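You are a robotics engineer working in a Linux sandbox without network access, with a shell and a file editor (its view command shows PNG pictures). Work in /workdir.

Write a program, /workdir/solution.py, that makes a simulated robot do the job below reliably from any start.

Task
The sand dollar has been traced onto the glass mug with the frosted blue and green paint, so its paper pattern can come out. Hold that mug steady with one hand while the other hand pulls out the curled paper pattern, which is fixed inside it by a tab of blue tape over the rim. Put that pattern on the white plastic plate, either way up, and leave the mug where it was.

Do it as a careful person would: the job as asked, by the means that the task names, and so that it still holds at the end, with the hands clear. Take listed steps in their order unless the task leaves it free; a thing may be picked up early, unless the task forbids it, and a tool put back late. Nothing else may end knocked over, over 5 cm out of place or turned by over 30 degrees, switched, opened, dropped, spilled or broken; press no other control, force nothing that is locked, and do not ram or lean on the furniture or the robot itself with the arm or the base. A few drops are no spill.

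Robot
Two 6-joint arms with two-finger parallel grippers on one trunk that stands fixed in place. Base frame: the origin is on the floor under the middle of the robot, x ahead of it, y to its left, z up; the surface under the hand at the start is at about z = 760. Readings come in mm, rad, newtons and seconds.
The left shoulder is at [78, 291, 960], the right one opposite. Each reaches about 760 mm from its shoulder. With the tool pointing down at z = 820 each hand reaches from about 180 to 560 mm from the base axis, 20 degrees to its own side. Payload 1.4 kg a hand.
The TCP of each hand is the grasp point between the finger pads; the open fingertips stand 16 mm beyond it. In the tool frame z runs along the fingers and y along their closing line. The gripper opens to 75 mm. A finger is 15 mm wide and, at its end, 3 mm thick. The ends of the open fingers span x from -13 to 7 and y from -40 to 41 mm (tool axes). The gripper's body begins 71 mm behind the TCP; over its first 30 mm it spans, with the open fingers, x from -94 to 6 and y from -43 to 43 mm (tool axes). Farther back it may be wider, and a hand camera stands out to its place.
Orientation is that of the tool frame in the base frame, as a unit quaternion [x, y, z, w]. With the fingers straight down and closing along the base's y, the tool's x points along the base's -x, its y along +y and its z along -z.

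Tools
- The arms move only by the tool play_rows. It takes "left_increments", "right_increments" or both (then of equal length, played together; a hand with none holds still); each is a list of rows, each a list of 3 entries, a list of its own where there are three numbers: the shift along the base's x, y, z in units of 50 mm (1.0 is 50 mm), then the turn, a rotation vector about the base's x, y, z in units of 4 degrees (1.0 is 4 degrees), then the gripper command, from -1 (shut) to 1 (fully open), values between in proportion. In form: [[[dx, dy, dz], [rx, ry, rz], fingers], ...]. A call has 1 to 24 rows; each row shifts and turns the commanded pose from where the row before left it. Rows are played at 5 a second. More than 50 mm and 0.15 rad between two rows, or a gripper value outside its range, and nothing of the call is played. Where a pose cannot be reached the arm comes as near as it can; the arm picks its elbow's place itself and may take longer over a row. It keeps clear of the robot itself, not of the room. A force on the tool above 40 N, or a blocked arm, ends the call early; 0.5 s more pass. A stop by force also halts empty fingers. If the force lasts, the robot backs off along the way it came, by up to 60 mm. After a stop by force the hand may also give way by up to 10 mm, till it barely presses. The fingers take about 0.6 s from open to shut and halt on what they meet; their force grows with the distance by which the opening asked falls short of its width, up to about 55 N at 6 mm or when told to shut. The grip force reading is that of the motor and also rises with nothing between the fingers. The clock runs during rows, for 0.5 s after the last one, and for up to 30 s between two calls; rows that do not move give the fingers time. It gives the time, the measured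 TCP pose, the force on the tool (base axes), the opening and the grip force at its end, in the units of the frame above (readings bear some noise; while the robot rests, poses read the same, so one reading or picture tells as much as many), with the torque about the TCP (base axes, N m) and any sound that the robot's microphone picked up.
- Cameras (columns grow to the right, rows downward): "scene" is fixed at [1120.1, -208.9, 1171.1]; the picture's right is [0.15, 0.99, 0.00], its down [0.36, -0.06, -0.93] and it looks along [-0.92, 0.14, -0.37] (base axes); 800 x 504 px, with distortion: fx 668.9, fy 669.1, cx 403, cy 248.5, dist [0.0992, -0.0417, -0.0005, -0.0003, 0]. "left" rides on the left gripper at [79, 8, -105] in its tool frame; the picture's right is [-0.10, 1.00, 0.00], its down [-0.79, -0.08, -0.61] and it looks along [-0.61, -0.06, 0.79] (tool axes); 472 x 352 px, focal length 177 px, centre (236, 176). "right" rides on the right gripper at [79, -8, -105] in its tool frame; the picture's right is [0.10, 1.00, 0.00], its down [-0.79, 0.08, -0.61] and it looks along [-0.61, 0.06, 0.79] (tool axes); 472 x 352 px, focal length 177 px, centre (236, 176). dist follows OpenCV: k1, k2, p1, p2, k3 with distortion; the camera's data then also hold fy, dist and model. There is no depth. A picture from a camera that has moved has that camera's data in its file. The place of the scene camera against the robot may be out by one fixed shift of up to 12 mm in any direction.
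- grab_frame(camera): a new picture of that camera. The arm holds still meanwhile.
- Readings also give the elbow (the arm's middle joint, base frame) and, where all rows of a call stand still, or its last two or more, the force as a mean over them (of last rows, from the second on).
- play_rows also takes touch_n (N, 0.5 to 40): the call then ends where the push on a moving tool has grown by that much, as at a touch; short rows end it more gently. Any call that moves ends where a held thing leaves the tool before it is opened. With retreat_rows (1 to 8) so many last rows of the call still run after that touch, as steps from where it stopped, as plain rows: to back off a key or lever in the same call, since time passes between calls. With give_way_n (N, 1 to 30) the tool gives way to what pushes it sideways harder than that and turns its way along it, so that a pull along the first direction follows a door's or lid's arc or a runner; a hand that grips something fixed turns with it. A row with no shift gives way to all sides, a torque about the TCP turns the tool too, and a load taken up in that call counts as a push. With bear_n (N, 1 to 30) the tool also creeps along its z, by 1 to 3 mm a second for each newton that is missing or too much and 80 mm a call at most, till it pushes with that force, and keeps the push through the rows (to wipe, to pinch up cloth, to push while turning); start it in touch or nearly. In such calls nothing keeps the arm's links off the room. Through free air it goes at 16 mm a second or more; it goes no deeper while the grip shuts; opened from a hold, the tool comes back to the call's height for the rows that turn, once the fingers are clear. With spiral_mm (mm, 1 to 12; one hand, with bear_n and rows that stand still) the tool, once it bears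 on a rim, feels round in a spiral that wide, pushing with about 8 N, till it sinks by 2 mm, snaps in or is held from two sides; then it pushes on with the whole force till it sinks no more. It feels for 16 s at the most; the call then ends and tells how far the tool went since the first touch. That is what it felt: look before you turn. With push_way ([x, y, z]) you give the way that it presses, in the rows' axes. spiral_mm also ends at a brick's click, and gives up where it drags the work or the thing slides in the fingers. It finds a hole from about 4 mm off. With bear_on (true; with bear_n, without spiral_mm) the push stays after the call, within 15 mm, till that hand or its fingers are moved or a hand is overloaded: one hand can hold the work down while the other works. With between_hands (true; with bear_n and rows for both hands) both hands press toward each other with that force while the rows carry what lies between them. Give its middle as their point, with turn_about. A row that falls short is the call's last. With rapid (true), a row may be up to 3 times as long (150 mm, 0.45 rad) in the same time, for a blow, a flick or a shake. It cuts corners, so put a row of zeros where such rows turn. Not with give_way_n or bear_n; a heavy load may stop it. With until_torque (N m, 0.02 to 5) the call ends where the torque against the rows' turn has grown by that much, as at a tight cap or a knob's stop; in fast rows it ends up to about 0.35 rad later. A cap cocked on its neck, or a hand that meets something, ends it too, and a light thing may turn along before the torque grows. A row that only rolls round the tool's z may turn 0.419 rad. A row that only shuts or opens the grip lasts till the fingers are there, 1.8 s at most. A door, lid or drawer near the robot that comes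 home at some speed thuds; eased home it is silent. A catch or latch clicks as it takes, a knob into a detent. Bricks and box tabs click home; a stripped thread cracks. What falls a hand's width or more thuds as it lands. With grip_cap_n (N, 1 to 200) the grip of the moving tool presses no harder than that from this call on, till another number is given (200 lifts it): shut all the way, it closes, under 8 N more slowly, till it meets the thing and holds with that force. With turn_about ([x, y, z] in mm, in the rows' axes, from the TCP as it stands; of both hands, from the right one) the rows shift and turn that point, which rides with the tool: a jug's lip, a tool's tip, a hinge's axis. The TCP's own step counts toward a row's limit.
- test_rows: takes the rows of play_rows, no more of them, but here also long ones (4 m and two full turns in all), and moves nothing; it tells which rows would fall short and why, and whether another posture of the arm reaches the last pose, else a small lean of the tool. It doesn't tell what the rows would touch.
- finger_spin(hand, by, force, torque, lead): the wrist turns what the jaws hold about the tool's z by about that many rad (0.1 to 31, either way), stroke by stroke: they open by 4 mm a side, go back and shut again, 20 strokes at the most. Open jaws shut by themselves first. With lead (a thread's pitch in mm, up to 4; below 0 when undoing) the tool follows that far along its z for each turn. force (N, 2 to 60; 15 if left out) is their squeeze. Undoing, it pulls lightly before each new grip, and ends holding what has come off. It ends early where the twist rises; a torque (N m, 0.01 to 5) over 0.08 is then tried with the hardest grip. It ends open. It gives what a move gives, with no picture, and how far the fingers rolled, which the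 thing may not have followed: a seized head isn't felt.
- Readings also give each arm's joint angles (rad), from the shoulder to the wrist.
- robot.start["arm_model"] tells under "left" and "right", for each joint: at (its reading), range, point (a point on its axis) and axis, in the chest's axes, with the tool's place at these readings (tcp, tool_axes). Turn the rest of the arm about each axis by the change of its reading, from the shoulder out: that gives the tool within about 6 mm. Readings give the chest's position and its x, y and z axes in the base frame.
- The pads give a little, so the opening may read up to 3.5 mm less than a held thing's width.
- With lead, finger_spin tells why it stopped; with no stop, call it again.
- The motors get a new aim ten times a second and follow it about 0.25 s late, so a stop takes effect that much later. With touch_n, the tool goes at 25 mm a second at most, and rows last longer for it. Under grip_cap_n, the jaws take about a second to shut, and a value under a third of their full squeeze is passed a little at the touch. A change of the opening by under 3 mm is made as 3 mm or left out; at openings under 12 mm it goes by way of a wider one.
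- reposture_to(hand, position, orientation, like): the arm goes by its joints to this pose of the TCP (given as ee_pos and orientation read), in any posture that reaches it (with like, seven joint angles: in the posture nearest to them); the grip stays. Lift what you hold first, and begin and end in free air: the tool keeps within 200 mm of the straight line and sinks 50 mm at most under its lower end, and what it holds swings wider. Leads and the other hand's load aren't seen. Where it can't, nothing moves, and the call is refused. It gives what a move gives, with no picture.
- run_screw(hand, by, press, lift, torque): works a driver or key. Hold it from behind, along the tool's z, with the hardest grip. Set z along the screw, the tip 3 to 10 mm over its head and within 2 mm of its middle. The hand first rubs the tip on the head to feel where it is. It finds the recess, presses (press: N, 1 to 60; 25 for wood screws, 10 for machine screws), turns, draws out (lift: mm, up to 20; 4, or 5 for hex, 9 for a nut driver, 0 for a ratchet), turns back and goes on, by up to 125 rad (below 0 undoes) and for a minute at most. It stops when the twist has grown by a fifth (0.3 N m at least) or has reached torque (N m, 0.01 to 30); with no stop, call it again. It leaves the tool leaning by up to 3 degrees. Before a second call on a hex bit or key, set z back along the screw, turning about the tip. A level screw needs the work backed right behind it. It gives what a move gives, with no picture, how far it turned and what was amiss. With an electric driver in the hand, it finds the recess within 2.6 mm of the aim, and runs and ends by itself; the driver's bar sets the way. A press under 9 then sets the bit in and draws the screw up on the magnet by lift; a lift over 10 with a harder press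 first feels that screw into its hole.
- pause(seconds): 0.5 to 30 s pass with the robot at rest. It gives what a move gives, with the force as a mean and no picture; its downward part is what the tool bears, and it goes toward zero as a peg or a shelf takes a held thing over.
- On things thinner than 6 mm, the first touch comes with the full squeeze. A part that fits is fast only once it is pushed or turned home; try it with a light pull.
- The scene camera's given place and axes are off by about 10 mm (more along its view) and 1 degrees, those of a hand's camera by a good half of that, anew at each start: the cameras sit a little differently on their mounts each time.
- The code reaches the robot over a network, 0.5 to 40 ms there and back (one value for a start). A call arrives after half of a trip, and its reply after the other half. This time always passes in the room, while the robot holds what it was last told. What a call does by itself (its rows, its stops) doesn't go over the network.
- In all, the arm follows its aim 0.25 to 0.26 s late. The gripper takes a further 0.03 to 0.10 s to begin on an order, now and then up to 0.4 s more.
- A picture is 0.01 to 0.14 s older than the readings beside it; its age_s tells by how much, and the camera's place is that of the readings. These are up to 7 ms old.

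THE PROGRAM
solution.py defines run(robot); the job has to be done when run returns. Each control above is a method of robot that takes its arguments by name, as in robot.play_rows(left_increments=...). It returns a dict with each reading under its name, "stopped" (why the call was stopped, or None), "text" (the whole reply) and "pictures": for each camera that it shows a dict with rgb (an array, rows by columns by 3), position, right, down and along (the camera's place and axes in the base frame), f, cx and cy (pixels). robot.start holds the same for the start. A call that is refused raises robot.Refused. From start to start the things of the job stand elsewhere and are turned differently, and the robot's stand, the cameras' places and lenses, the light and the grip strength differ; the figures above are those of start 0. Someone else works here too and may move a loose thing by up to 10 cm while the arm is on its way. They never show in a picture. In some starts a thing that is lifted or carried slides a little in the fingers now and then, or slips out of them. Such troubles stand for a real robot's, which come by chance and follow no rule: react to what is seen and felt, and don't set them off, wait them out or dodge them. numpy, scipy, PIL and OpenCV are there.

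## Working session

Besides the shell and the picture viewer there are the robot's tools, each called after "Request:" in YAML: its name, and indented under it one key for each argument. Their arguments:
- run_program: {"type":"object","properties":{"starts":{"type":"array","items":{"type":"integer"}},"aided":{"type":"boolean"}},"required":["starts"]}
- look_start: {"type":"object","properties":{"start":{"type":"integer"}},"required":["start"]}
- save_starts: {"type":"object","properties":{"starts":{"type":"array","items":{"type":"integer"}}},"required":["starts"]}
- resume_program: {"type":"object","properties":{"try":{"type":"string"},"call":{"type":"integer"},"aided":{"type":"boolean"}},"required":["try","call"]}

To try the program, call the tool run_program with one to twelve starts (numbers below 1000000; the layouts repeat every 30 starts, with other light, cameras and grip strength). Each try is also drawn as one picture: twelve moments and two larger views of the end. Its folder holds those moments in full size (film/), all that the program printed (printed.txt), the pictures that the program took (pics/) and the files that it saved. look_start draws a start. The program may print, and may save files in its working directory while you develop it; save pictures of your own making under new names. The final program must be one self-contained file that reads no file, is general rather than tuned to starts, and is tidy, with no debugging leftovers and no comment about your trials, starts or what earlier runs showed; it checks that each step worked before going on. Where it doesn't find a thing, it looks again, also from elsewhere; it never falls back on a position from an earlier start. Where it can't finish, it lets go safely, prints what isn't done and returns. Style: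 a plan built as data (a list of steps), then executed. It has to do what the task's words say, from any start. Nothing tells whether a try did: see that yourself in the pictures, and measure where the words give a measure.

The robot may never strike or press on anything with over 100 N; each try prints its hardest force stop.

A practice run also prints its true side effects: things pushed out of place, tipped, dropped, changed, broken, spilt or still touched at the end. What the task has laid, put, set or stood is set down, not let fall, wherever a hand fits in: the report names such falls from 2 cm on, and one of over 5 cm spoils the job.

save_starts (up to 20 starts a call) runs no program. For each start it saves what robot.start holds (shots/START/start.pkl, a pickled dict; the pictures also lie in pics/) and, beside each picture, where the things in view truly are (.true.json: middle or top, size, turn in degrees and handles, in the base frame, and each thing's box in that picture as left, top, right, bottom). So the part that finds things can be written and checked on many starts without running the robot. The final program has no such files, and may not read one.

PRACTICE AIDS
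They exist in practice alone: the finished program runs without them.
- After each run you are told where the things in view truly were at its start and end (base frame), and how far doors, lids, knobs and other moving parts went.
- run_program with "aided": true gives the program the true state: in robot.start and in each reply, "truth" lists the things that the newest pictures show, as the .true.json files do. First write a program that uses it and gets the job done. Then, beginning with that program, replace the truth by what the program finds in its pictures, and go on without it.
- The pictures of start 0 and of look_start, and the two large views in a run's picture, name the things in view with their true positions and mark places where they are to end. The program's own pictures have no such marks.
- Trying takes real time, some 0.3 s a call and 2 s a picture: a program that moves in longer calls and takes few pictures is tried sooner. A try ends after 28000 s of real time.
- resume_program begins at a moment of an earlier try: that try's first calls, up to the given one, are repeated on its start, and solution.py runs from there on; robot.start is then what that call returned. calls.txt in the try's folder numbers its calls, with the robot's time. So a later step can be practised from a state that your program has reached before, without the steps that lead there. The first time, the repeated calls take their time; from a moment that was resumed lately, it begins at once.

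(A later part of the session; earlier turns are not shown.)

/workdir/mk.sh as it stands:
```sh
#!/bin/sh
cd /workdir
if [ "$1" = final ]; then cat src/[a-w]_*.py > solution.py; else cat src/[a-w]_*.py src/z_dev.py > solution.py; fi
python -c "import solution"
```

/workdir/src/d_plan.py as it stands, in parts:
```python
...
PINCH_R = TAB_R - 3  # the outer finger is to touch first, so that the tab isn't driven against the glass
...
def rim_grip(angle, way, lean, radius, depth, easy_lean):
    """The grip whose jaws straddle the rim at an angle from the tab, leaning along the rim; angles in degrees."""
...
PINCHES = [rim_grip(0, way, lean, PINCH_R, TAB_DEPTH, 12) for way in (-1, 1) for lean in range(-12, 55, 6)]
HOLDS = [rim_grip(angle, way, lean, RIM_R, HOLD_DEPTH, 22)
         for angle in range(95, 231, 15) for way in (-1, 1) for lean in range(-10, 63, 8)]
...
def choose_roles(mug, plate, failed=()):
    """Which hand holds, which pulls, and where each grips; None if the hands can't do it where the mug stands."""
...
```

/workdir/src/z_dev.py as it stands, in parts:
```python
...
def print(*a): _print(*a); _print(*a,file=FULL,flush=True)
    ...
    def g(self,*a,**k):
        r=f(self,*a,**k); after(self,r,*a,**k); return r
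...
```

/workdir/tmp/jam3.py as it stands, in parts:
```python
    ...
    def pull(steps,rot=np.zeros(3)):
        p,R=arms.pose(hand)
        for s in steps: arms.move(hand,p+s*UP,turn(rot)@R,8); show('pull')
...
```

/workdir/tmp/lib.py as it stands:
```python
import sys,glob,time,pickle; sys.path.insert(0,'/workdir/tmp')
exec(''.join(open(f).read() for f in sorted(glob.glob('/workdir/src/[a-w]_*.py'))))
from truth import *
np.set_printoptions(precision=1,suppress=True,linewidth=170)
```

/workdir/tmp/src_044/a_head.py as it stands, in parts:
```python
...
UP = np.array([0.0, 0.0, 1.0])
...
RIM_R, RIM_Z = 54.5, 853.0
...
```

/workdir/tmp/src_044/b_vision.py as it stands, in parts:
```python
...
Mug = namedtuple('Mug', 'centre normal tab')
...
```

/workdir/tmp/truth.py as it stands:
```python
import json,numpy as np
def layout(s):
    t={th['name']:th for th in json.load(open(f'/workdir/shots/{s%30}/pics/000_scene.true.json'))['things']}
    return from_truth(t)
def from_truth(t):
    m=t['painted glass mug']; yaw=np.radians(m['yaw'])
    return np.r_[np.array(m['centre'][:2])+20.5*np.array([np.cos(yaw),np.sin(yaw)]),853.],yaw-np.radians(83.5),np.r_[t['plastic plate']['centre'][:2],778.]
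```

View /workdir/z.png

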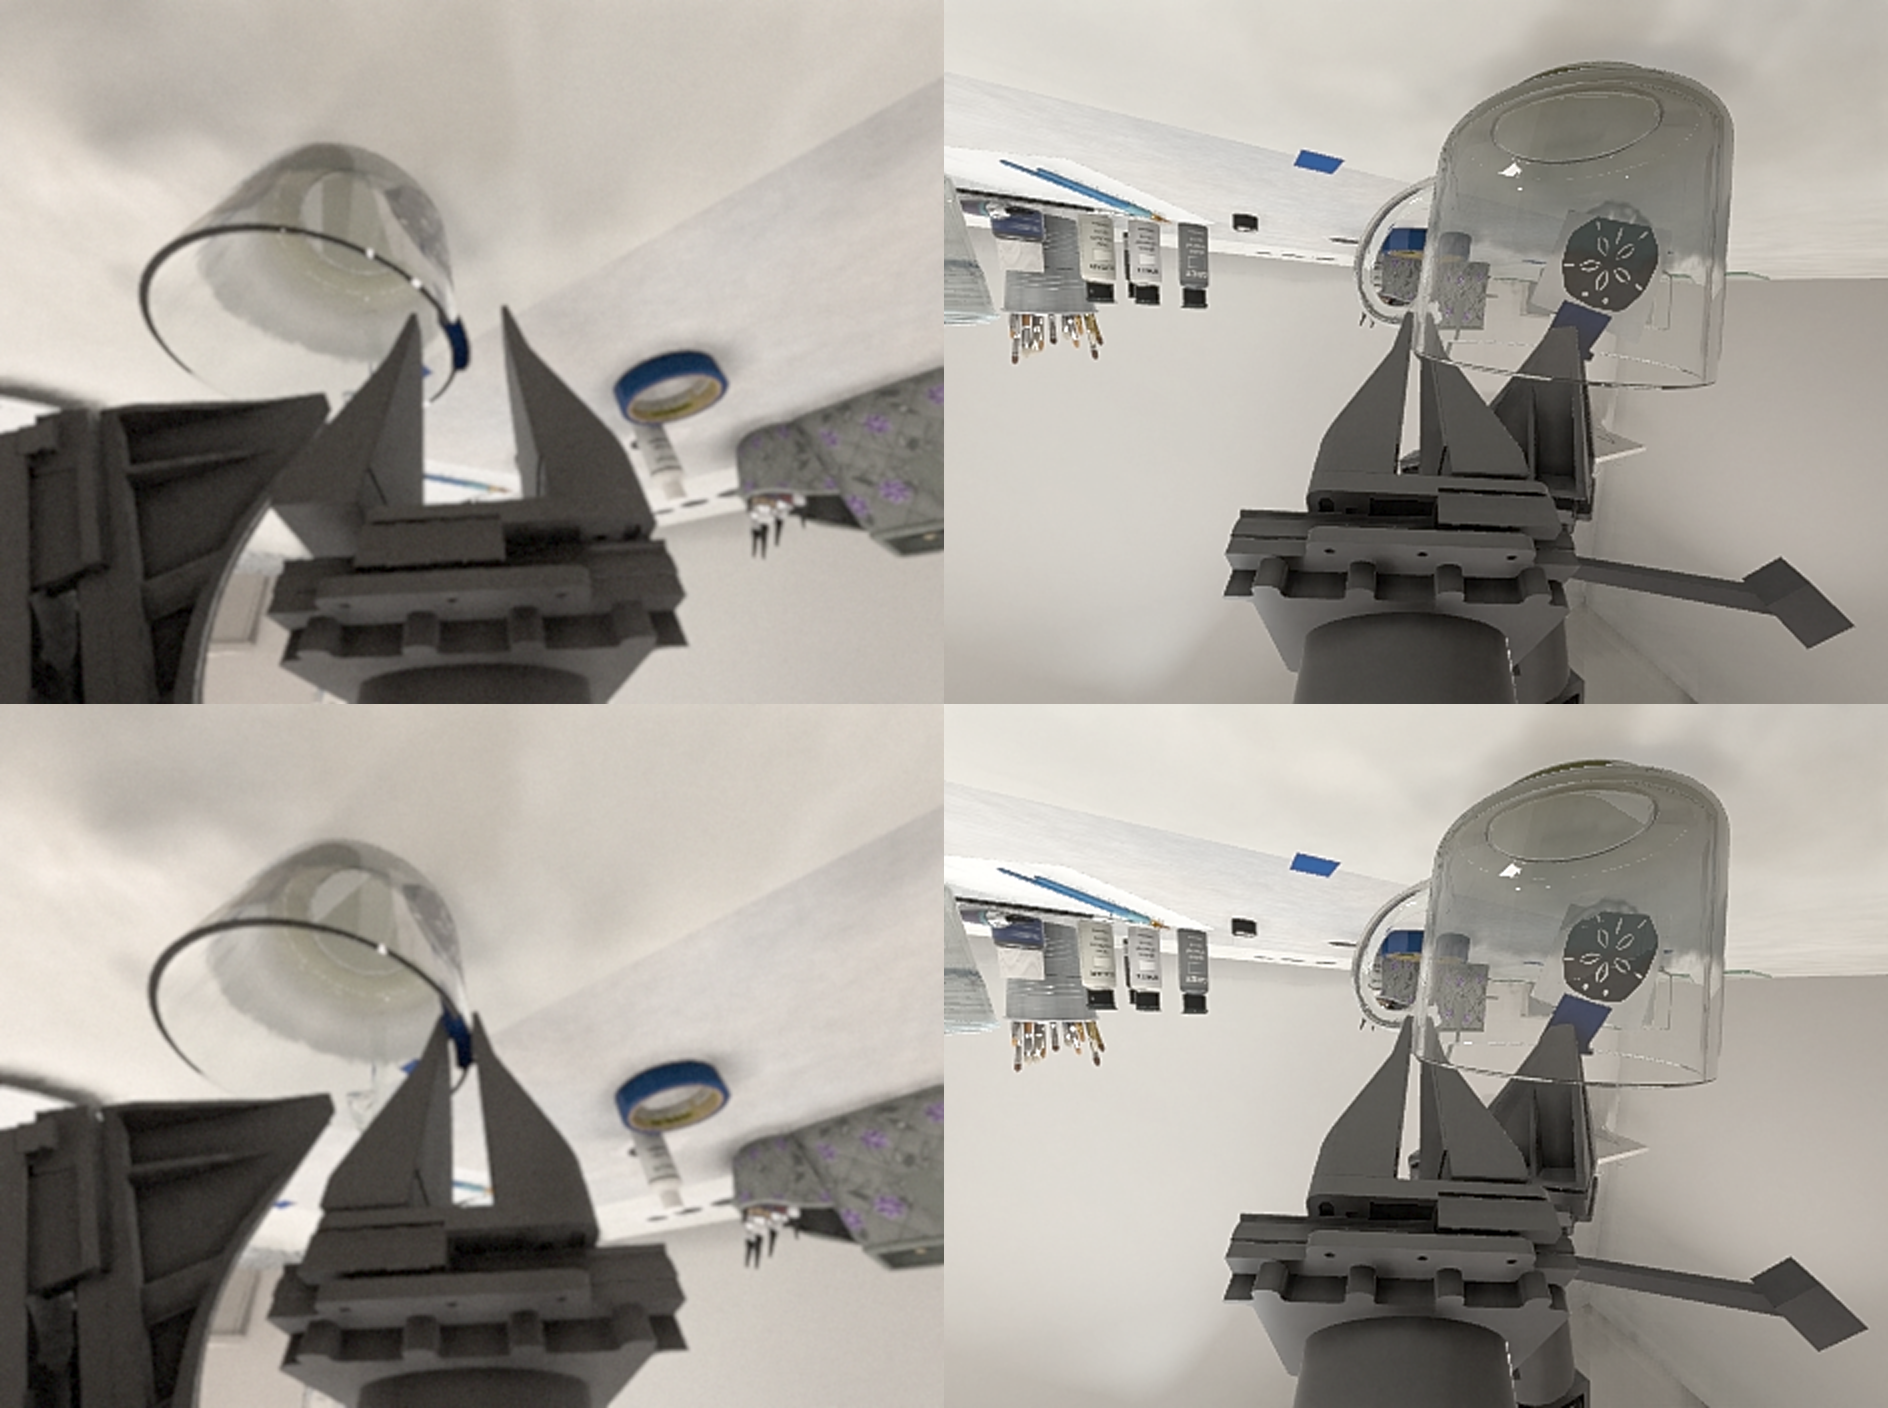

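```bash
cd /workdir/tmp; cat > plan2.py <<'E'
from lib import *
import lib
from multiprocessing import Pool
def d(g): return (round(math.degrees(math.atan2(g.p[1],g.p[0]))%360),round(math.degrees(math.asin(-g.R[2,0]))))
def f(s):
    c,tab,plate=layout(s); out=[]
    for depth,hd in ((11,18),(16,18),(16,22),(18,22),(18,25)):
        lib.PINCHES[:]=[rim_grip(0, way, lean, PINCH_R, depth, 12) for way in (-1, 1) for lean in range(-12, 55, 6)]
        lib.HOLDS[:]=[rim_grip(angle, way, lean, RIM_R, hd, 22) for angle in range(95, 231, 15) for way in (-1, 1) for lean in range(-10, 63, 8)]
        r=choose_roles(Mug(c,UP,tab),plate)
        out.append('%s %4.1f %3d %3d %3d %3.0f'%(r.puller[0],r.cost,d(r.pinch)[1],*d(r.hold),r.pull[-1,1]) if r else '%-22s'%'none')
    return '%2d '%s+' | '.join(out)
print('\n'.join(Pool(4).map(f,range(30))))
E
time python plan2.py
```

```text
 0 r  7.0  48 208 -10   0 | r  7.5  48 208 -10   0 | l  7.8  18 199  54   0 | l  7.7  24 199  54   0 | r  7.5  48 188 -10   0
 1 r  9.2  54 146  38   0 | r  9.7  42 154  62   0 | r  9.9  42 151  62   0 | r  9.8  42 151  62   0 | r 10.1  42 153  54   0
 2 r  8.1  36 158  54   0 | r  8.1  36 158  54   0 | r  8.4  36 156  54   0 | r  8.5  36 156  54   0 | r  8.8  36 153  54   0
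 3 l 14.5  54 122  54 -52 | none                   | none                   | none                   | none                  
 4 r  6.6  48 192 -10   0 | r  7.0  48 192 -10   0 | r  7.0  48 195 -10   0 | r  7.1  48 195 -10   0 | r  7.4  48 197 -10   0
 5 l  7.5  12 195  46   0 | l  8.0  18 212  54   0 | l  7.6  12 182  46   0 | l  8.0  12 182  46   0 | l  7.6  12 184  46   0
 6 r  6.1  48 192 -10   0 | r  6.5  48 192 -10   0 | r  6.8  48 195 -10   0 | r  6.9  48 195 -10   0 | r  7.3  48 182 -10   0
 7 l  8.0  18 212  54   0 | l  8.2  18 212  54   0 | l  8.3  18 214  54   0 | l  8.3  18 214  54   0 | l  8.5  12 217  54   0
 8 r  7.3  48 205  30   0 | l  7.6  24 197  54   0 | l  7.8  18 184  54   0 | l  7.5  36 165  30   0 | l  7.5  36 165  30   0
 9 l  9.3  36 216  62   0 | l  8.5  30 212  54   0 | l  8.9  30 214  54   0 | l  8.7  30 214  54   0 | l  9.1 -12 238  62   0
10 l 12.4  12 184  62   0 | none                   | none                   | none                   | l 14.3  12 177  62   0
11 l  7.5  24 158  54   0 | l  7.8  18 154  62   0 | l  7.8  24 156  54   0 | l  8.0  18 151  62   0 | l  8.3  18 147  62   0
12 none                   | none                   | none                   | none                   | none                  
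13 l 10.6  54 119  38 -52 | l 11.6  54 119  38 -52 | l 11.6  54 121  38 -52 | l 12.0  54 137  46 -52 | l 12.0  54 139  46 -52
14 r  7.4   0 191  38   0 | r  7.5  -6 206  38   0 | r  7.5 -12 190  30   0 | r  7.5 -12 190  30   0 | r  7.3 -12 190  30   0
15 r  7.0  48 220  30   0 | r  7.6  48 205  30   0 | r  7.6  42 189  38   0 | r  7.6  42 189  38   0 | r  7.6  42 188  38   0
16 l  7.9  12 195  46   0 | l  8.3  18 212  54   0 | r  8.1  54 205 -10   0 | r  8.2  54 205 -10   0 | r  8.1  54 203 -10   0
17 none                   | none                   | none                   | none                   | none                  
18 r  7.2  12 175  46   0 | r  7.5  18 175  46   0 | r  7.4  12 173  46   0 | r  7.6  12 173  46   0 | r  7.6  12 171  46   0
19 l  7.3  24 197  54   0 | l  7.5  24 197  54   0 | l  7.7  24 199  54   0 | l  7.6  24 199  54   0 | l  8.0  24 202  54   0
20 none                   | none                   | none                   | none                   | none                  
21 l  7.2  12 195  46   0 | l  7.4  18 212  54   0 | l  7.4  18 199  54   0 | l  7.6  24 199  54   0 | l  7.5  18 202  54   0
22 r  7.3 -12 205  46   0 | r  7.8 -12 205  46   0 | r  7.7 -12 203  46   0 | r  7.7  36 205  30   0 | r  7.6  36 205  30   0
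23 l  8.2  12 195  46   0 | l  8.8  18 212  54   0 | l  8.4  12 182  46   0 | l  8.6  12 182  46   0 | l  8.5  12 184  46   0
24 l  7.9  12 195  46   0 | l  8.5  18 212  54   0 | l  8.0  12 182  46   0 | l  8.2  12 182  46   0 | l  7.8  12 184  46   0
25 l 16.3  54 126  62 -52 | none                   | none                   | none                   | none                  
26 l  7.3  -6 164  38   0 | l  7.4  18 212  54   0 | l  7.5  -6 166  38   0 | l  7.5  -6 166  38   0 | l  7.6  12 217  54   0
27 r  9.2  54 235  30   0 | l  9.7   0 171  62   0 | l  9.5   0 174  62   0 | l  9.5  -6 174  62   0 | l  9.9   0 178  62   0
28 r  6.6  42 205  30   0 | r  6.9  36 205  30   0 | r  6.7  42 205  30   0 | r  6.9  42 205  30   0 | r  6.8  42 205  30   0
29 l  7.5  12 195  46   0 | l  7.8  18 212  54   0 | l  7.6  12 182  46   0 | l  7.8  12 182  46   0 | l  7.5  12 184  46   0
real	0m42.345s
user	1m6.402s
sys	0m14.582s
```

```bash
cd /workdir/tmp; cat > plan3.py <<'E'
from lib import *
import lib
from multiprocessing import Pool
def d(g): return (round(math.degrees(math.atan2(g.p[1],g.p[0]))%360),round(math.degrees(math.asin(-g.R[2,0]))))
def f(s):
    c,tab,plate=layout(s); out=[]
    for depth,hd,step,leans,pl in ((11,18,15,range(-10,63,8),range(-12,55,6)),(14,18,15,range(-10,63,8),range(-12,55,6)),(18,18,7,range(-10,63,4),range(-12,55,3)),(18,18,7,range(-10,71,4),range(-12,55,3)),(18,18,7,range(-10,63,4),range(-21,61,3)),(18,14,7,range(-10,63,4),range(-12,55,3))):
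        lib.PINCHES[:]=[rim_grip(0, way, lean, PINCH_R, depth, 12) for way in (-1, 1) for lean in pl]
        lib.HOLDS[:]=[rim_grip(angle, way, lean, RIM_R, hd, 22) for angle in range(95, 231, step) for way in (-1, 1) for lean in leans]
        r=choose_roles(Mug(c,UP,tab),plate)
        out.append('%s %4.1f %3d %3d %3d %3.0f'%(r.puller[0],r.cost,d(r.pinch)[1],*d(r.hold),r.pull[-1,1]) if r else '%-22s'%'none')
    return '%2d '%s+' | '.join(out)
print('\n'.join(Pool(4).map(f,[3,10,25,13,12,17,20,1],1)))
E
time python plan3.py; grep -h roles ../runs/0{2,3,4}*_start*/printed.txt /dev/null | sort | uniq -c | sort -k4 -n | tail -32
```

```text
 3 l 14.5  54 122  54 -52 | l 15.9  54 126  62 -52 | none                   | l 16.3  54 134  66 -52 | l 14.6  60 111  46 -52 | none                  
10 l 12.4  12 184  62   0 | none                   | l 14.7   9 178  62   0 | l 11.7   9 182  66   0 | r 14.5  60 157  14 -52 | l 13.7   9 182  62   0
25 l 16.3  54 126  62 -52 | l 16.9  54 126  62 -52 | l 21.2  54 138  62 -52 | l 17.3  54 134  66 -52 | l 17.0  60 124  62 -52 | l 19.8  54 134  62 -52
13 l 10.6  54 119  38 -52 | l 11.2  54 119  38 -52 | l 11.3  51 132  42 -52 | l 11.3  51 132  42 -52 | l 11.3  51 132  42 -52 | l 11.2  54 130  42 -52
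12 none                   | none                   | none                   | none                   | none                   | none                  
17 none                   | none                   | none                   | none                   | none                   | none                  
20 none                   | none                   | none                   | none                   | none                   | none                  
 1 r  9.2  54 146  38   0 | r  9.6  42 154  62   0 | r  9.5  42 160  58   0 | r  9.5  42 160  58   0 | r  9.5  42 160  58   0 | r  9.2  42 150  58   0
      1 roles left 7.8 (6, 18) (139, 62) 0.0 
      1 roles left 8.0 (357, -12) (231, 62) 0.0 
      3 roles left 8.0 (5, 12) (231, 62) 0.0 
      1 roles left 8.1 (5, 12) (195, 46) 0.0 
      1 roles left 8.2 (352, 54) (135, 30) 
      1 roles left 8.3 (352, 54) (135, 30) 
      1 roles left 8.4 (4, 0) (171, 62) 
      1 roles left 8.8 (352, 42) (135, 30) -52.0 
      3 roles left 8.9 (4, 0) (171, 62) 0.0 
      1 roles right 9.1 (352, 42) (154, 62) 0.0 
      1 roles right 9.3 (352, 42) (154, 62) 
      5 roles left 9.3 (4, 0) (171, 62) 0.0 
      1 roles left 9.5 (352, 54) (119, 38) -50.0 
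      2 roles left 10.3 (352, 54) (119, 38) -52.0 
      3 roles right 10.3 (352, 48) (124, 62) 0.0 
      1 roles right 10.4 (352, 48) (124, 62) 0.0 
      2 roles left 10.4 (352, 54) (119, 38) -52.0 
      1 roles right 10.6 (351, 48) (124, 62) 0.0 
      3 roles left 10.6 (352, 54) (119, 38) -52.0 
      1 roles left 12.1 (354, 18) (184, 62) 
      1 roles left 12.3 (354, 18) (184, 62) 0.0 
      1 roles left 12.4 (352, 54) (126, 62) 
      1 roles left 12.6 (355, 12) (184, 62) 0.0 
      1 roles left 14.0 (352, 54) (126, 62) 
      1 roles left 14.6 (352, 54) (122, 54) -52.0 
      1 roles left 14.7 (352, 54) (122, 54) -52.0 
      1 roles left 15.0 (352, 54) (126, 62) -50.0 
      1 roles left 16.1 (352, 54) (126, 62) -52.0 
      2 roles left 16.4 (352, 54) (126, 62) -52.0 
      1 roles left 16.6 (352, 54) (126, 62) -52.0 
      1 roles left 16.7 (352, 54) (126, 62) -52.0 
      1 roles left 16.9 (352, 54) (126, 62) -52.0 
real	0m21.758s
user	0m29.015s
sys	0m6.208s
```

```bash
cd /workdir; sed -i 's/for lean in range(-10, 63, 8)\]/for lean in range(-10, 67, 4)]/' src/d_plan.py; ./mk.sh; grep -n "range(-10, 67" solution.py
```

```text
574:         for angle in range(95, 231, 15) for way in (-1, 1) for lean in range(-10, 67, 4)]
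```

Request:
run_program:
  starts: [7033,7063,7093,7053,7083,7060,7075,7105,7051,7057,7065,7050]

```text
start 7033: the program ran to its end; ended at 125 s after 68 calls; force stops 0; side effects: none; picture: runs/055_start7033/film.png
truly, at the start (base frame, mm): painted glass mug middle [451.0, 105.0, 807.0], turned -64.0 degrees; taped pattern middle [431.0, 56.0, 822.0], turned -64.0 degrees; plastic plate middle [545.0, -208.0, 769.0], turned -93.0 degrees; blank glass mug middle [713.0, 681.0, 807.0], turned 70.0 degrees
truly, at the end (base frame, mm): painted glass mug middle [451.0, 104.0, 807.0], turned -62.0 degrees; taped pattern middle [540.0, -206.0, 774.0], turned -59.0 degrees; plastic plate middle [545.0, -208.0, 769.0], turned -93.0 degrees
roles left 11.9 (357, 54) (119, 38) -52.0 
Done.

start 7063: the program ran to its end; ended at 118 s after 64 calls; force stops 0; side effects: none; picture: runs/055_start7063/film.png
truly, at the start (base frame, mm): painted glass mug middle [451.0, 105.0, 807.0], turned -64.0 degrees; taped pattern middle [431.0, 56.0, 822.0], turned -64.0 degrees; plastic plate middle [545.0, -208.0, 769.0], turned -93.0 degrees
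truly, at the end (base frame, mm): painted glass mug middle [452.0, 106.0, 807.0], turned -64.0 degrees; taped pattern middle [537.0, -208.0, 774.0], turned -57.0 degrees; plastic plate middle [545.0, -208.0, 769.0], turned -93.0 degrees
roles left 11.9 (357, 54) (119, 38) -52.0 
Done.

start 7093: the program ran to its end; ended at 128 s after 70 calls; force stops 0; side effects: none; picture: runs/055_start7093/film.png
truly, at the start (base frame, mm): painted glass mug middle [451.0, 105.0, 807.0], turned -64.0 degrees; taped pattern middle [431.0, 56.0, 822.0], turned -64.0 degrees; plastic plate middle [545.0, -208.0, 769.0], turned -93.0 degrees
truly, at the end (base frame, mm): painted glass mug middle [452.0, 107.0, 807.0], turned -66.0 degrees; taped pattern middle [537.0, -203.0, 774.0], turned -65.0 degrees; plastic plate middle [545.0, -208.0, 769.0], turned -93.0 degrees
roles left 11.9 (357, 54) (119, 38) -52.0 
Done.

start 7053: the program ran to its end; ended at 112 s after 62 calls; force stops 0; side effects: none; picture: runs/055_start7053/film.png
truly, at the start (base frame, mm): painted glass mug middle [414.0, 130.0, 807.0], turned -35.0 degrees; taped pattern middle [420.0, 77.0, 822.0], turned -35.0 degrees; plastic plate middle [460.0, -245.0, 769.0], turned -54.0 degrees; blank glass mug middle [663.0, 681.0, 807.0], turned 70.0 degrees; mixing cup middle [670.0, -385.0, 780.0], turned -90.0 degrees
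truly, at the end (base frame, mm): painted glass mug middle [423.0, 121.0, 807.0], turned -26.0 degrees; taped pattern middle [445.0, -252.0, 774.0], turned -10.0 degrees; plastic plate middle [460.0, -245.0, 769.0], turned -54.0 degrees; stirring stick middle [620.0, -500.0, 761.0], turned -84.0 degrees
roles right 10.2 (355, 42) (154, 62) 0.0 
Done.

start 7083: the program ran to its end; ended at 118 s after 66 calls; force stops 0; side effects: none; picture: runs/055_start7083/film.png
truly, at the start (base frame, mm): painted glass mug middle [414.0, 130.0, 807.0], turned -35.0 degrees; taped pattern middle [420.0, 77.0, 822.0], turned -35.0 degrees; plastic plate middle [460.0, -245.0, 769.0], turned -54.0 degrees; blank glass mug middle [663.0, 681.0, 807.0], turned 70.0 degrees
truly, at the end (base frame, mm): painted glass mug middle [424.0, 126.0, 807.0], turned -28.0 degrees; taped pattern middle [449.0, -246.0, 774.0], turned -11.0 degrees; plastic plate middle [460.0, -244.0, 769.0], turned -54.0 degrees; stirring stick middle [620.0, -500.0, 761.0], turned -84.0 degrees
roles right 10.0 (355, 42) (154, 62) 0.0 
Done.

start 7060: the program ran to its end; ended at 194 s after 115 calls; force stops 0; side effects: none; picture: runs/055_start7060/film.png
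truly, at the start (base frame, mm): painted glass mug middle [452.0, 266.0, 807.0], turned 48.0 degrees; taped pattern middle [506.0, 265.0, 822.0], turned 48.0 degrees; plastic plate middle [476.0, -61.0, 769.0], turned -162.0 degrees
truly, at the end (base frame, mm): painted glass mug middle [460.0, 273.0, 807.0], turned 56.0 degrees; taped pattern middle [499.0, -51.0, 774.0], turned -87.0 degrees; plastic plate middle [493.0, -51.0, 769.0], turned -166.0 degrees; stirring stick middle [620.0, -500.0, 761.0], turned -84.0 degrees
roles left 15.5 (354, 18) (166, 66) 0.0 
Couldn't see that the pattern lies on the plate: the pattern isn't to be seen on the plate.
Done.

start 7075: the program ran to its end; ended at 343 s after 181 calls; force stops 0; side effects: none; picture: runs/055_start7075/film.png
truly, at the start (base frame, mm): painted glass mug middle [520.0, 215.0, 807.0], turned -75.0 degrees; taped pattern middle [490.0, 170.0, 822.0], turned -75.0 degrees; plastic plate middle [428.0, -200.0, 769.0], turned -59.0 degrees
truly, at the end (base frame, mm): painted glass mug middle [514.0, 212.0, 807.0], turned -70.0 degrees; taped pattern middle [445.0, -207.0, 769.0], turned -172.0 degrees; plastic plate middle [428.0, -200.0, 769.0], turned -59.0 degrees; stirring stick middle [620.0, -500.0, 761.0], turned -84.0 degrees
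truly, parts that move: grey bottle flip lid turns from 0 (shut) to 150 (open) degrees: -0 at the start, -0 to -0 on the way, -0 at the end
roles right 6.4 (4, 48) (178, -10) 0.0 fetched
Couldn't pull the pattern out: stopped in row 7 (right hand): the held thing left the tool; the commanded pose is now the measured one.
roles right 7.1 (5, 42) (163, -10) 0.0 fetched
Couldn't lay the pattern on the plate: the plate isn't to be seen where it stood.
Couldn't lay the pattern on the plate: the plate isn't to be seen where it stood.
Done.

start 7105: the program ran to its end; ended at 202 s after 108 calls; force stops 0; side effects: none; picture: runs/055_start7105/film.png
truly, at the start (base frame, mm): painted glass mug middle [520.0, 215.0, 807.0], turned -75.0 degrees; taped pattern middle [490.0, 170.0, 822.0], turned -75.0 degrees; plastic plate middle [428.0, -200.0, 769.0], turned -59.0 degrees
truly, at the end (base frame, mm): painted glass mug middle [518.0, 218.0, 807.0], turned -72.0 degrees; taped pattern middle [423.0, -211.0, 769.0], turned 174.0 degrees; plastic plate middle [428.0, -200.0, 769.0], turned -59.0 degrees; stirring stick middle [620.0, -500.0, 761.0], turned -84.0 degrees
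truly, parts that move: grey bottle flip lid turns from 0 (shut) to 150 (open) degrees: -0 at the start, -0 to -0 on the way, -0 at the end
roles right 6.0 (5, 42) (178, -10) 0.0 fetched
Done.

start 7051: the program ran to its end; ended at 118 s after 64 calls; force stops 0; side effects: none; picture: runs/055_start7051/film.png
truly, at the start (base frame, mm): painted glass mug middle [472.0, 133.0, 807.0], turned -12.0 degrees; taped pattern middle [499.0, 87.0, 822.0], turned -12.0 degrees; plastic plate middle [432.0, -132.0, 769.0], turned -140.0 degrees; mixing cup middle [670.0, -385.0, 780.0], turned -90.0 degrees; masking tape roll middle [741.0, 309.0, 772.0], turned -65.0 degrees
truly, at the end (base frame, mm): painted glass mug middle [479.0, 134.0, 807.0], turned -6.0 degrees; taped pattern middle [420.0, -132.0, 774.0], turned 4.0 degrees; plastic plate middle [432.0, -132.0, 769.0], turned -140.0 degrees; stirring stick middle [620.0, -500.0, 761.0], turned -84.0 degrees
roles right 9.3 (355, 42) (157, 58) 0.0 
Done.

start 7057: the program ran to its end; ended at 113 s after 66 calls; force stops 0; side effects: none; picture: runs/055_start7057/film.png
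truly, at the start (base frame, mm): painted glass mug middle [416.0, 249.0, 807.0], turned 151.0 degrees; taped pattern middle [404.0, 301.0, 822.0], turned 151.0 degrees; plastic plate middle [355.0, -153.0, 769.0], turned 24.0 degrees
truly, at the end (base frame, mm): painted glass mug middle [419.0, 249.0, 807.0], turned 146.0 degrees; taped pattern middle [350.0, -142.0, 774.0], turned -174.0 degrees; plastic plate middle [355.0, -153.0, 769.0], turned 24.0 degrees; stirring stick middle [570.0, -450.0, 761.0], turned -84.0 degrees; mixing cup middle [620.0, -335.0, 780.0], turned -90.0 degrees
roles left 8.4 (6, 24) (213, 58) 0.0 
Done.

start 7065: the program ran to its end; ended at 117 s after 64 calls; force stops 0; side effects: none; picture: runs/055_start7065/film.png
truly, at the start (base frame, mm): painted glass mug middle [493.0, 142.0, 807.0], turned -98.0 degrees; taped pattern middle [448.0, 112.0, 822.0], turned -98.0 degrees; plastic plate middle [520.0, -273.0, 769.0], turned 51.0 degrees; blank glass mug middle [713.0, 631.0, 807.0], turned 70.0 degrees
truly, at the end (base frame, mm): painted glass mug middle [490.0, 141.0, 807.0], turned -96.0 degrees; taped pattern middle [512.0, -281.0, 769.0], turned 149.0 degrees; plastic plate middle [520.0, -273.0, 769.0], turned 51.0 degrees
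truly, parts that move: grey bottle flip lid turns from 0 (shut) to 150 (open) degrees: -0 at the start, -0 to -0 on the way, -0 at the end
roles right 7.7 (5, 42) (191, 34) 0.0 
Done.

start 7050: the program ran to its end; ended at 208 s after 114 calls; force stops 0; side effects: none; picture: runs/055_start7050/film.png
truly, at the start (base frame, mm): painted glass mug middle [465.0, 138.0, 807.0], turned -123.0 degrees; taped pattern middle [412.0, 130.0, 822.0], turned -123.0 degrees; plastic plate middle [413.0, -216.0, 769.0], turned -47.0 degrees
truly, at the end (base frame, mm): painted glass mug middle [467.0, 138.0, 807.0], turned -125.0 degrees; taped pattern middle [417.0, -223.0, 769.0], turned -170.0 degrees; plastic plate middle [413.0, -216.0, 769.0], turned -47.0 degrees; stirring stick middle [620.0, -500.0, 761.0], turned -84.0 degrees
truly, parts that move: grey bottle flip lid turns from 0 (shut) to 150 (open) degrees: -0 at the start, -0 to -0 on the way, -0 at the end
roles left 7.7 (6, 24) (197, 54) 0.0 
Couldn't pull the pattern out: the left hand didn't get to its place.
roles right 7.7 (4, 48) (208, -10) 0.0 fetched
Done.
```

```bash
cd /workdir; cat runs/055_start7075/full.txt | cut -c1-200 | grep -v "^ *ease" | sed -n 8,125p
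```

```text
    t6 mug left None
    t6 mug right (array([506. , 204.7]), 204, True)
           t15 joints left 2 at [500.9 202.  964. ] miss [ 4.5 -3.2  0.3]
    t15 mug left (array([527.1, 190.9]), 204, True)
t15 have the mug within reach of both hands
           t37 joints right 2 at [ 300.3 -467.8 1047.1] miss [-0.4 -3.1  2.2]
           t38 joints left 2 at [566.3 233.1 944.7] miss [3.6 0.5 1.6]
       rim #8 [6.1 0.1 5. ] [-3.1  2.4] sup 0.89 h 163 1
           t42 move left [564.3 236.2 920. ] miss [-2.6 -0.7 -4.7] [ 0.3  0.7 -0.2] q [ -9  77 102 100 -27  65] [8.1, -0.6, 2.3]
       rim #9 [-2.6  2.   1.2] [-3.3  2.3] sup 0.68 h 127 1
           t46 move left [562.  237.9 896.3] miss [-3.   2.  -2.6] [0.6 0.5 0.1] q [ -8  75 115  89 -26  63] [8.3, 0.1, 0.0]
           t47 move left [562.  237.9 896.3] miss [-1.8  0.6 -2.8] [0.  0.3 0.2] q [ -8  75 115  88 -27  63] [-0.3, 0.3, 0.0]
       rim #10 [-1.6  0.4 -0.2] [-3.4  2.4] sup 0.57 h 105 0
           t50 move left [562.2 237.1 859.2] miss [-1.3 -1.1  5.4] [-0.1 -0.5 -0.4] q [ -9  76 126  75 -27  62] [-2.9, -0.2, 2.1]
           t50 move left [562.2 237.1 859.2] miss [-2.4  1.7 -4.1] [-0.1  0.6  0. ] q [ -8  78 126  75 -27  62] [0.6, -0.3, 1.2]
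           t51 move left [562.2 237.1 859.2] miss [-0.7 -0.2 -0.7] [0.4 0.3 0.4] q [ -9  78 124  75 -26  61] [-5.7, 0.0, -0.7]
    t55 shut left 4.2 56.4 [561.  236.3 859.7]
           t56 move left [561.  236.3 875.7] miss [-4.3  2.1 -7.5] [0.6 1.3 0.2] q [ -9  77 121  82 -26  61] [-1.7, -0.4, -3.8]
           t59 move left [497.5 203.9 871.7] miss [-0.8  3.2 -5.5] [0.8 0.3 0.3] q [-16  58 153  76 -34  89] [1.3, 0.0, -4.0]
           t60 move left [497.5 203.9 871.7] miss [-0.3 -0.1 -0.3] [ 0.2  0.1 -0.4] q [-16  58 151  77 -36  90] [6.9, -1.2, -4.1]
    t61 left [497.2 206.4 867.8] [-0.7, -0.8, -2.1] 3.9 ['stopped in row 2 (left hand): the force on the tool changed by as much as was asked; the c']
           t61 move left [497.2 203.8 852.7] miss [ 0.   2.6 15.1] [ 0.6 -0.   0.3] q [-16  58 152  76 -34  90] [-0.7, -0.8, -2.1]
           t64 move left [495.2 209.4 942.9] miss [-0.3 -2.2 -2. ] [-0.   0.4 -0.1] q [-16  53 131 103 -35  90] [1.2, -1.3, -3.0]
           t66 joints left 2 at [ 403.3  194.  1020.7] miss [ 1.9 -2.2  8.1]
    t66 mug left (array([457.4, 179.3]), 184, True)
           t70 joints left 2 at [449.7 180.7 966.4] miss [1.8 0.2 2.7]
    t70 mug left (array([458.2, 179.9]), 183, True)
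roles right 6.4 (4, 48) (178, -10) 0.0 fetched
t70 hold the mug
           t77 joints left 2 at [512.3 179.8 942.6] miss [-0.8 -1.1  0.5]
       rim #14 [3.6 0.5 2.7] [-3.2  3.2] sup 0.79 h 198 -1
           t80 move left [513.3 183.7 919.7] miss [-0.4 -1.1 -2.5] [ 0.1 -0.1  0.4] q [  -9   64  128  111  -22 -179] [10.9, -1.4, 0.8]
       rim #15 [-1.   1.9  1.4] [-3.6  3. ] sup 0.76 h 175 0
           t84 move left [513.3 184.3 896.6] miss [0.3 3.2 0.8] [ 0.3 -0.2  0. ] q [  -8   65  135  103  -21 -178] [-2.1, -0.7, 0.4]
       rim #16 [-1.3  1.3 -1. ] [-3.4  2.8] sup 0.73 h 156 0
           t87 move left [514.4 183.4 858.4] miss [-0.5 -0.1  1.4] [-0.3 -0.4 -0. ] q [  -8   69  143   91  -22 -178] [-3.7, 0.4, 1.3]
    t91 shut left 5.5 27.4 [512.1 183.5 860.5]
t91 pull the pattern out
           route [ 0 80  0  0] 3 [507.4 568.5 269.5 124.1] [ 38.5  69.1 167.1 207.2] 0.1s
           t96 joints right 3 at [410.5 135.6 946.9] miss [3.2 0.2 5.7]
       rim #18 [ 1.  23.3 17.5] [-5.6 -1.1] sup 0.51 h 99 -4
           t100 move right [400.  172.8 924.6] miss [ 0.2 -0.9 -2.5] [-0.5 -0.1  0.1] q [ 86  74 122  43  45 -57] [2.6, 2.3, 2.4]
       rim #19 [-3.9  0.9  3.4] [-5.4 -1.6] sup 0.52 h 71 -1
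           t104 move right [398.8 184.3 903.4] miss [ 0.1 -1.7 -1.7] [-0.2  0.2 -0.1] q [ 87  78 124  36  45 -54] [3.8, 4.1, 1.1]
       rim #20 [-1.8 -0.   0.2] [-5.3 -1.9] sup 0.45 h 49 -3
           t108 move right [400.6 200.8 867.2] miss [0.9 0.6 2.7] [-0.   0.1  0.2] q [ 89  88 119  29  45 -53] [-2.7, -3.6, 2.8]
           t108 move right [400.6 200.8 867.2] miss [-2.5 -0.7 -5.2] [-0.3  0.1 -0. ] q [ 89  88 123  26  44 -53] [3.8, 3.8, -2.3]
           t109 move right [400.6 200.8 867.2] miss [-0.6 -2.2 -1.3] [-0.6  0.3 -0.2] q [ 89  88 121  28  44 -53] [-0.8, 0.0, -1.8]
    t114 right [399.1 200.6 867.9] [-1.2, -1.5, 0.5] 10.0 ['heard: pop']
    t114 shut right 10.0 19.1 [399.1 200.6 867.9]
           t115 move right [397.4 200.  885.8] miss [ -2.2  -1.7 -15.3] [-1.2  0.6  0.3] q [ 89  87 118  34  45 -55] [5.4, 5.1, -4.3]
           t117 move right [398.2 199.5 898.9] miss [ -3.9  -8.2 -20. ] [-2.8  2.1 -0.2] q [ 89  86 115  42  45 -55] [4.0, 4.5, -5.8]
           t119 move right [398.9 199.1 913.1] miss [ -6.6  -9.1 -24. ] [-3.8  2.4 -0.3] q [ 89  86 111  48  44 -55] [0.4, -0.3, -8.8]
    t121 right [402.  202.3 962.4] [-0.1, 0.3, -0.1] 0.0 ['stopped in row 7 (right hand): the held thing left the tool; the commanded pose is now the']
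Couldn't pull the pattern out: stopped in row 7 (right hand): the held thing left the tool; the commanded pose is now the measured one.
t121 let go of the mug
           t124 move left [501.8 183.5 941.9] miss [-2.4 -0.6 -2.4] [0.4 0.8 0.2] q [  -8   62  123  123  -24 -177] [-0.1, -0.5, -2.3]
t124 raise the hands
t124 find the plate
           route [ 0 80  0  0] 3 [ 20.7  90.5 180.6 193.5] [264.6 352.2 235.8 130.4] 0.1s
           t128 joints right 3 at [ 369.3 -214.9 1012.6] miss [-1.7 -1.8  0. ]
    t128 plate right [ 426.9 -197.8  777. ]
           t130 joints right 2 at [ 422.7 -199.   951.6] miss [0.7 0.5 2.2]
    t130 plate right [ 426.  -194.9  777. ]
t130 find the mug
           t136 joints left 2 at [ 400.6  199.6 1011.4] miss [-0.3  0.9 -1.2]
    t136 mug left (array([451.7, 164.7]), 184, True)
           t139 joints left 2 at [441.4 166.5 964.8] miss [-0.8  0.2  1.1]
    t139 mug left (array([452.2, 164. ]), 184, True)
t139 have the mug within reach of both hands
roles right 7.1 (5, 42) (163, -10) 0.0 fetched
t139 hold the mug
           t144 joints right 2 at [ 301.9 -464.7 1043. ] miss [ 1.2 -0.  -1.9]
           t147 joints left 2 at [506.2 152.8 942. ] miss [ 0.5  0.9 -0.1]
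       rim #26 [3.4 0.9 1.6] [-3.   3.5] sup 0.78 h 198 4
           t151 move left [506.5 160.3 918.9] miss [ 0.8  1.2 -2.4] [0.1 0.1 0.1] q [ -13   69  121  117  -23 -167] [7.0, -0.5, 0.4]
       rim #27 [-0.5  2.2  2. ] [-3.4  3.2] sup 0.74 h 175 -5
           t154 move left [506.1 156.3 896.5] miss [1.6 0.1 1.7] [ 0.1 -0.3  0.3] q [ -14   72  123  111  -22 -161] [0.6, 0.0, 2.0]
       rim #28 [-1.7 -1.4 -1.3] [-3.4  3.1] sup 0.72 h 157 -1
           t157 move left [506.5 152.2 858.2] miss [-2.5  1.1  0.1] [0.1 0.4 0. ] q [ -15   76  132  100  -22 -160] [0.7, 0.0, 0.4]
           t158 move left [506.5 152.2 858.2] miss [ 0.3 -1.1 -1.5] [ 0.  -0.  -0.2] q [ -15   77  131   99  -22 -160] [-6.7, 0.8, -0.1]
    t162 shut left 6.0 23.2 [502.7 153.  856.3]
t162 pull the pattern out
           route [ 0 80  0  0] 3 [497.5 553.4 266.3 121. ] [ 14.9  69.2 167.2 201.5] 0.3s
           t167 joints right 3 at [403.4 125.7 944.6] miss [ 1.8 -1.8  2.7]
       rim #30 [ 0.4 22.6 18.5] [-8.1 -2. ] sup 0.54 h 112 5
           t172 move right [395.9 152.3 923.7] miss [-1.6  0.4 -5.9] [-0.7  0.3 -0.1] q [ 85  76 114  64  47 -79] [-0.1, -0.4, -0.8]
           t173 move right [395.9 152.3 923.7] miss [ 0.3 -0.9 -1.1] [-0.3  0.1  0. ] q [ 84  75 113  65  48 -80] [-1.9, -1.2, -2.7]
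       rim #31 [-1.5  0.5  1.3] [-5.7 -0.7] sup 0.48 h 83 1
           t176 move right [398.2 161.4 903.2] miss [-0.3  0.3  1.4] [0.3 0.1 0. ] q [ 85  85 103  70  50 -79] [-7.1, -7.3, -1.5]
       rim #32 [-3.3 -0.4  0.2] [-7.2 -1.7] sup 0.45 h 68 0
           t181 move right [396.7 172.9 865. ] miss [-0.5  1.2 -0.6] [0.3 0.1 0. ] q [ 87  88 114  52  48 -78] [3.9, 2.9, 0.7]
    t185 shut right 10.7 7.2 [394.  174.5 865.9]
           t186 move right [391.7 174.  883.8] miss [ 1.8  1.8 -5.5] [-0.2  0.1 -0.2] q [ 87  88 109  58  48 -77] [-2.0, -2.6, -2.4]
           t188 move right [392.1 173.9 896.9] miss [ 1.6 -0.2  3.2] [ 0.2 -0.4 -0.2] q [ 87  85 106  63  48 -78] [2.3, 2.6, -1.6]
           t189 move right [392.3 173.8 911. ] miss [0.5 0.5 2.8] [ 0.2 -0.5  0.1] q [ 87  84 101  68  48 -78] [0.0, -0.4, -1.7]
           t190 move right [390.8 173.4 938.1] miss [-1.1 -1.4 -1.1] [-0.2  0.4  0.2] q [ 87  84  92  79  49 -78] [-9.4, -9.6, -4.3]
           t192 move right [387.3 172.5 965.8] miss [-1.5  0.3  2.5] [ 0.2  0.1 -0.1] q [ 88  83  81  89  48 -77] [-8.1, -8.8, -3.3]
    t194 shut right 9.8 21.5 [385.9 173.9 968.7]
           t195 joints right 2 at [385.1 172.  985.4] miss [-0.5 -1.5 -0.4]
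t195 let go of the mug
           t198 move left [500.5 156.7 936. ] miss [ 0.5 -0.8 -2.7] [0.1 0.8 0.2] q [ -14   71  110  127  -22 -159] [-5.9, 0.3, -2.6]
t198 lay the pattern on the plate
           route [ 0 80  0  0] 3 [ 43.8  57.8 155.8 299.2] [225.6 295.5 268.2 122.7] 0.3s
           t202 joints left 3 at [ 300.   464.6 1048.6] miss [-0.7 -0.1  3.7]
           route [ 0 80  0  0] 3 [226.5  50.8 148.8 183.6] [504.5 267.4 104.9  81.9] 0.1s
           t209 joints right 3 at [ 390.2 -226.3  906.3] miss [-0.2  0.4 -1.2]
           t212 move right [ 442.8 -233.9  840.6] miss [ 0.3 -0.2 -1.1] [ 0.2  0.4 -0. ] q [-18  42 239 -43  72  85] [-4.4, 0.3, 1.8]
       fit_plate [-31.   19.9  13.2] [-4.6  3.4] sup 0.10 h 101
Couldn't lay the pattern on the plate: the plate isn't to be seen where it stood.
t212 raise the hands
           t214 move right [ 443.1 -234.1  888. ] miss [ 0.7  0.  -1.8] [ 0.1  0.1 -0. ] q [-18  26 234 -22  72  85] [0.0, 0.3, -2.1]
           t217 joints right 2 at [ 452.2 -236.1  983.5] miss [ 1.3 -0.7  2.5]
t217 find the plate
           t222 joints left 2 at [346.5 -85.6 975.1] miss [ 1.  -2.   4.5]
    t222 plate left [ 417.4 -207.3  777. ]
           t227 joints right 2 at [ 301.  -465.2 1042.8] miss [ 0.3 -0.5 -2.1]
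           t228 joints left 2 at [ 358.3 -120.4  914.2] miss [1.4 0.5 0.8]
```

```bash
cd /workdir; cat runs/055_start7050/full.txt | cut -c1-200 | grep -v "^ *ease" | sed -n 10,50p; cd tmp; python shuts.py 055
```

```text
           t21 joints left 2 at [ 386.   156.7 1012.3] miss [ 0.4  0.8 -0.3]
    t21 plate left None
           t26 joints right 2 at [ 383.1 -233.  1011.8] miss [ 1.7  0.8 -0.8]
    t26 plate right [ 419.2 -204.5  777. ]
           t29 joints right 2 at [ 413.6 -205.7  950.2] miss [-0.7  0.4  0.8]
    t29 plate right [ 395.8 -208.5  777. ]
t29 find the mug
    t29 mug left (array([456.2, 124.4]), 154, True)
           t35 joints left 2 at [447.1 125.6 964.8] miss [ 0.2 -1.3  1.1]
    t35 mug left (array([456.5, 124.8]), 154, True)
t35 have the mug within reach of both hands
roles left 7.7 (6, 24) (197, 54) 0.0 
t35 hold the mug
           t41 joints left 2 at [ 301.7  464.  1044.5] miss [ 1.  -0.7 -0.4]
           t44 joints right 2 at [507.   68.8 941.5] miss [1.8 0.1 1.2]
       rim #11 [2.3 0.7 4.7] [-3.7 -1.5] sup 0.65 h 80 2
           t48 move right [505.2  82.6 919. ] miss [-1.3  0.6 -3.2] [-0.3  0.5  0.1] q [ 57  78 122  38  67 -64] [6.4, 3.9, -0.4]
       rim #12 [-0.8 -0.7  1.3] [-3.7 -1.2] sup 0.64 h 50 2
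           t51 move right [507.4  95.8 896. ] miss [ 1.7 -0.2  1.4] [ 0.2 -0.3 -0.1] q [ 59  84 121  31  66 -63] [-1.7, -1.8, -0.1]
       rim #13 [-0.8 -0.1 -1.2] [-3.5 -1. ] sup 0.53 h 31 2
           t56 move right [511.1 115.8 858.3] miss [-0.8 -0.5  1.4] [ 0.2 -0.1  0.1] q [ 62  94 117  24  64 -60] [-5.1, -3.5, 0.6]
    t60 shut right 4.7 27.9 [510.4 114.7 859.9]
t60 pull the pattern out
           t63 joints left 2 at [409.1 141.4 942.9] miss [ 3.  -1.8 -0.2]
       rim #15 [-6.2  1.3 -3.7] [ 2.9 -0.5] sup 0.64 h 151 -4
           t67 move left [404.6 147.6 913.9] miss [1.4 0.5 1.2] [-0.  -0.3  0.1] q [ -48   45  151  120   40 -152] [0.3, -0.1, 1.6]
       rim #16 [ 1.7  1.3 -0.1] [ 3.1 -0.4] sup 0.62 h 124 0
           t70 move left [405.1 149.  888.9] miss [ 0.2  0.1 -0.1] [ 0.1  0.2 -0.1] q [ -48   48  158  112   40 -151] [-0.3, -0.3, 2.3]
       rim #17 [ 1.2 -0.9 -0.2] [ 3.2 -0.4] sup 0.53 h 99 -1
           t74 move left [404.6 148.9 851.9] miss [-0.8  0.2  9.6] [0.  0.  0.5] q [ -48   50  165  101   40 -151] [0.7, -0.5, 2.4]
           t75 move left [404.6 148.9 851.9] miss [-0.9  0.2  9.6] [0.  0.  0.4] q [ -48   50  165  101   40 -151] [-0.5, -0.4, 2.4]
           t76 move left [404.6 148.9 851.9] miss [-0.9  0.2  9.5] [0.  0.  0.4] q [ -48   50  166  101   40 -151] [0.1, 0.1, 1.2]
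           t77 move left [404.6 148.9 851.9] miss [-1.   0.2  9.5] [0.  0.  0.4] q [ -48   50  166  101   40 -151] [-0.4, -0.7, 1.7]
Couldn't pull the pattern out: the left hand didn't get to its place.
t77 let go of the mug
           t80 move left [408.2 148.6 941.2] miss [ 2.  -1.6 11.6] [-0.6 -0.4 -0. ] q [ -47   45  136  135   39 -150] [2.6, -1.5, -0.7]
           t83 move right [500.7  71.1 938.7] miss [-1.9 -1.1 -8.5] [-0.8  1.  -0.2] q [ 56  74 122  45  68 -66] [-4.1, -1.0, -2.8]
t83 raise the hands
t83 find the plate
           t86 joints right 2 at [ 338.  -224.5 1016.7] miss [-0.1  1.2  4.1]
    t86 plate right None
out  -2.7 dz  0.0 holder  0.1 yaw  0.4 w 10.9 F  7.2 pop 1 Fz  -2.8 rise 18 w 9.6 l055_start7093
out  -2.5 dz -0.3 holder -0.0 yaw  0.4 w 10.8 F  6.8 pop 1 Fz  -3.9 rise 16 w 10.1 l055_start7063
out  -2.3 dz  0.1 holder -0.4 yaw -0.2 w 10.5 F  6.8 pop 0 Fz  -2.8 rise 14 w 9.8 l055_start7060
out  -2.1 dz -0.2 holder  0.1 yaw  0.6 w 10.8 F  6.6 pop 1 Fz  -3.2 rise 16 w 10.0 l055_start7033
out  -2.1 dz  1.1 holder  1.1 yaw  0.1 w  9.9 F 12.0 pop 0 Fz  -3.2 rise 11 w 9.9 r055_start7065
out  -1.8 dz  4.0 holder  0.3 yaw  0.0 w  9.8 F  7.0 pop 0 Fz  -1.8 rise 13 w 9.8 r055_start7050
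out  -1.1 dz  0.0 holder -0.2 yaw  0.2 w 11.1 F  5.6 pop 0 Fz  -3.0 rise 16 w 10.5 r055_start7053
out  -1.1 dz  0.4 holder -0.2 yaw  0.6 w 10.8 F  5.9 pop 0 Fz  -2.6 rise 17 w 10.4 l055_start7057
out   0.2 dz -0.3 holder -0.1 yaw  0.0 w 11.2 F  4.7 pop 0 Fz  -3.1 rise 11 w 9.7 r055_start7051
out   0.4 dz  0.5 holder -0.5 yaw -0.2 w 10.9 F  7.8 pop 1 Fz  -2.7 rise 10 w 9.9 r055_start7083
out   0.5 dz  2.3 holder  0.7 yaw  0.9 w 10.0 F 19.1 pop 0 Fz  -5.8 rise  3 w 10.2 r055_start7075
out   2.8 dz -0.3 holder -0.6 yaw  0.4 w 10.7 F  7.2 pop 9 Fz  -2.4 rise 12 w 10.5 r055_start7075
out   2.9 dz -0.5 holder -0.8 yaw  0.6 w 11.1 F  4.5 pop 0 Fz  -2.8 rise 12 w 10.1 r055_start7105
-0.6865578796048768 1.8435533800688824
```

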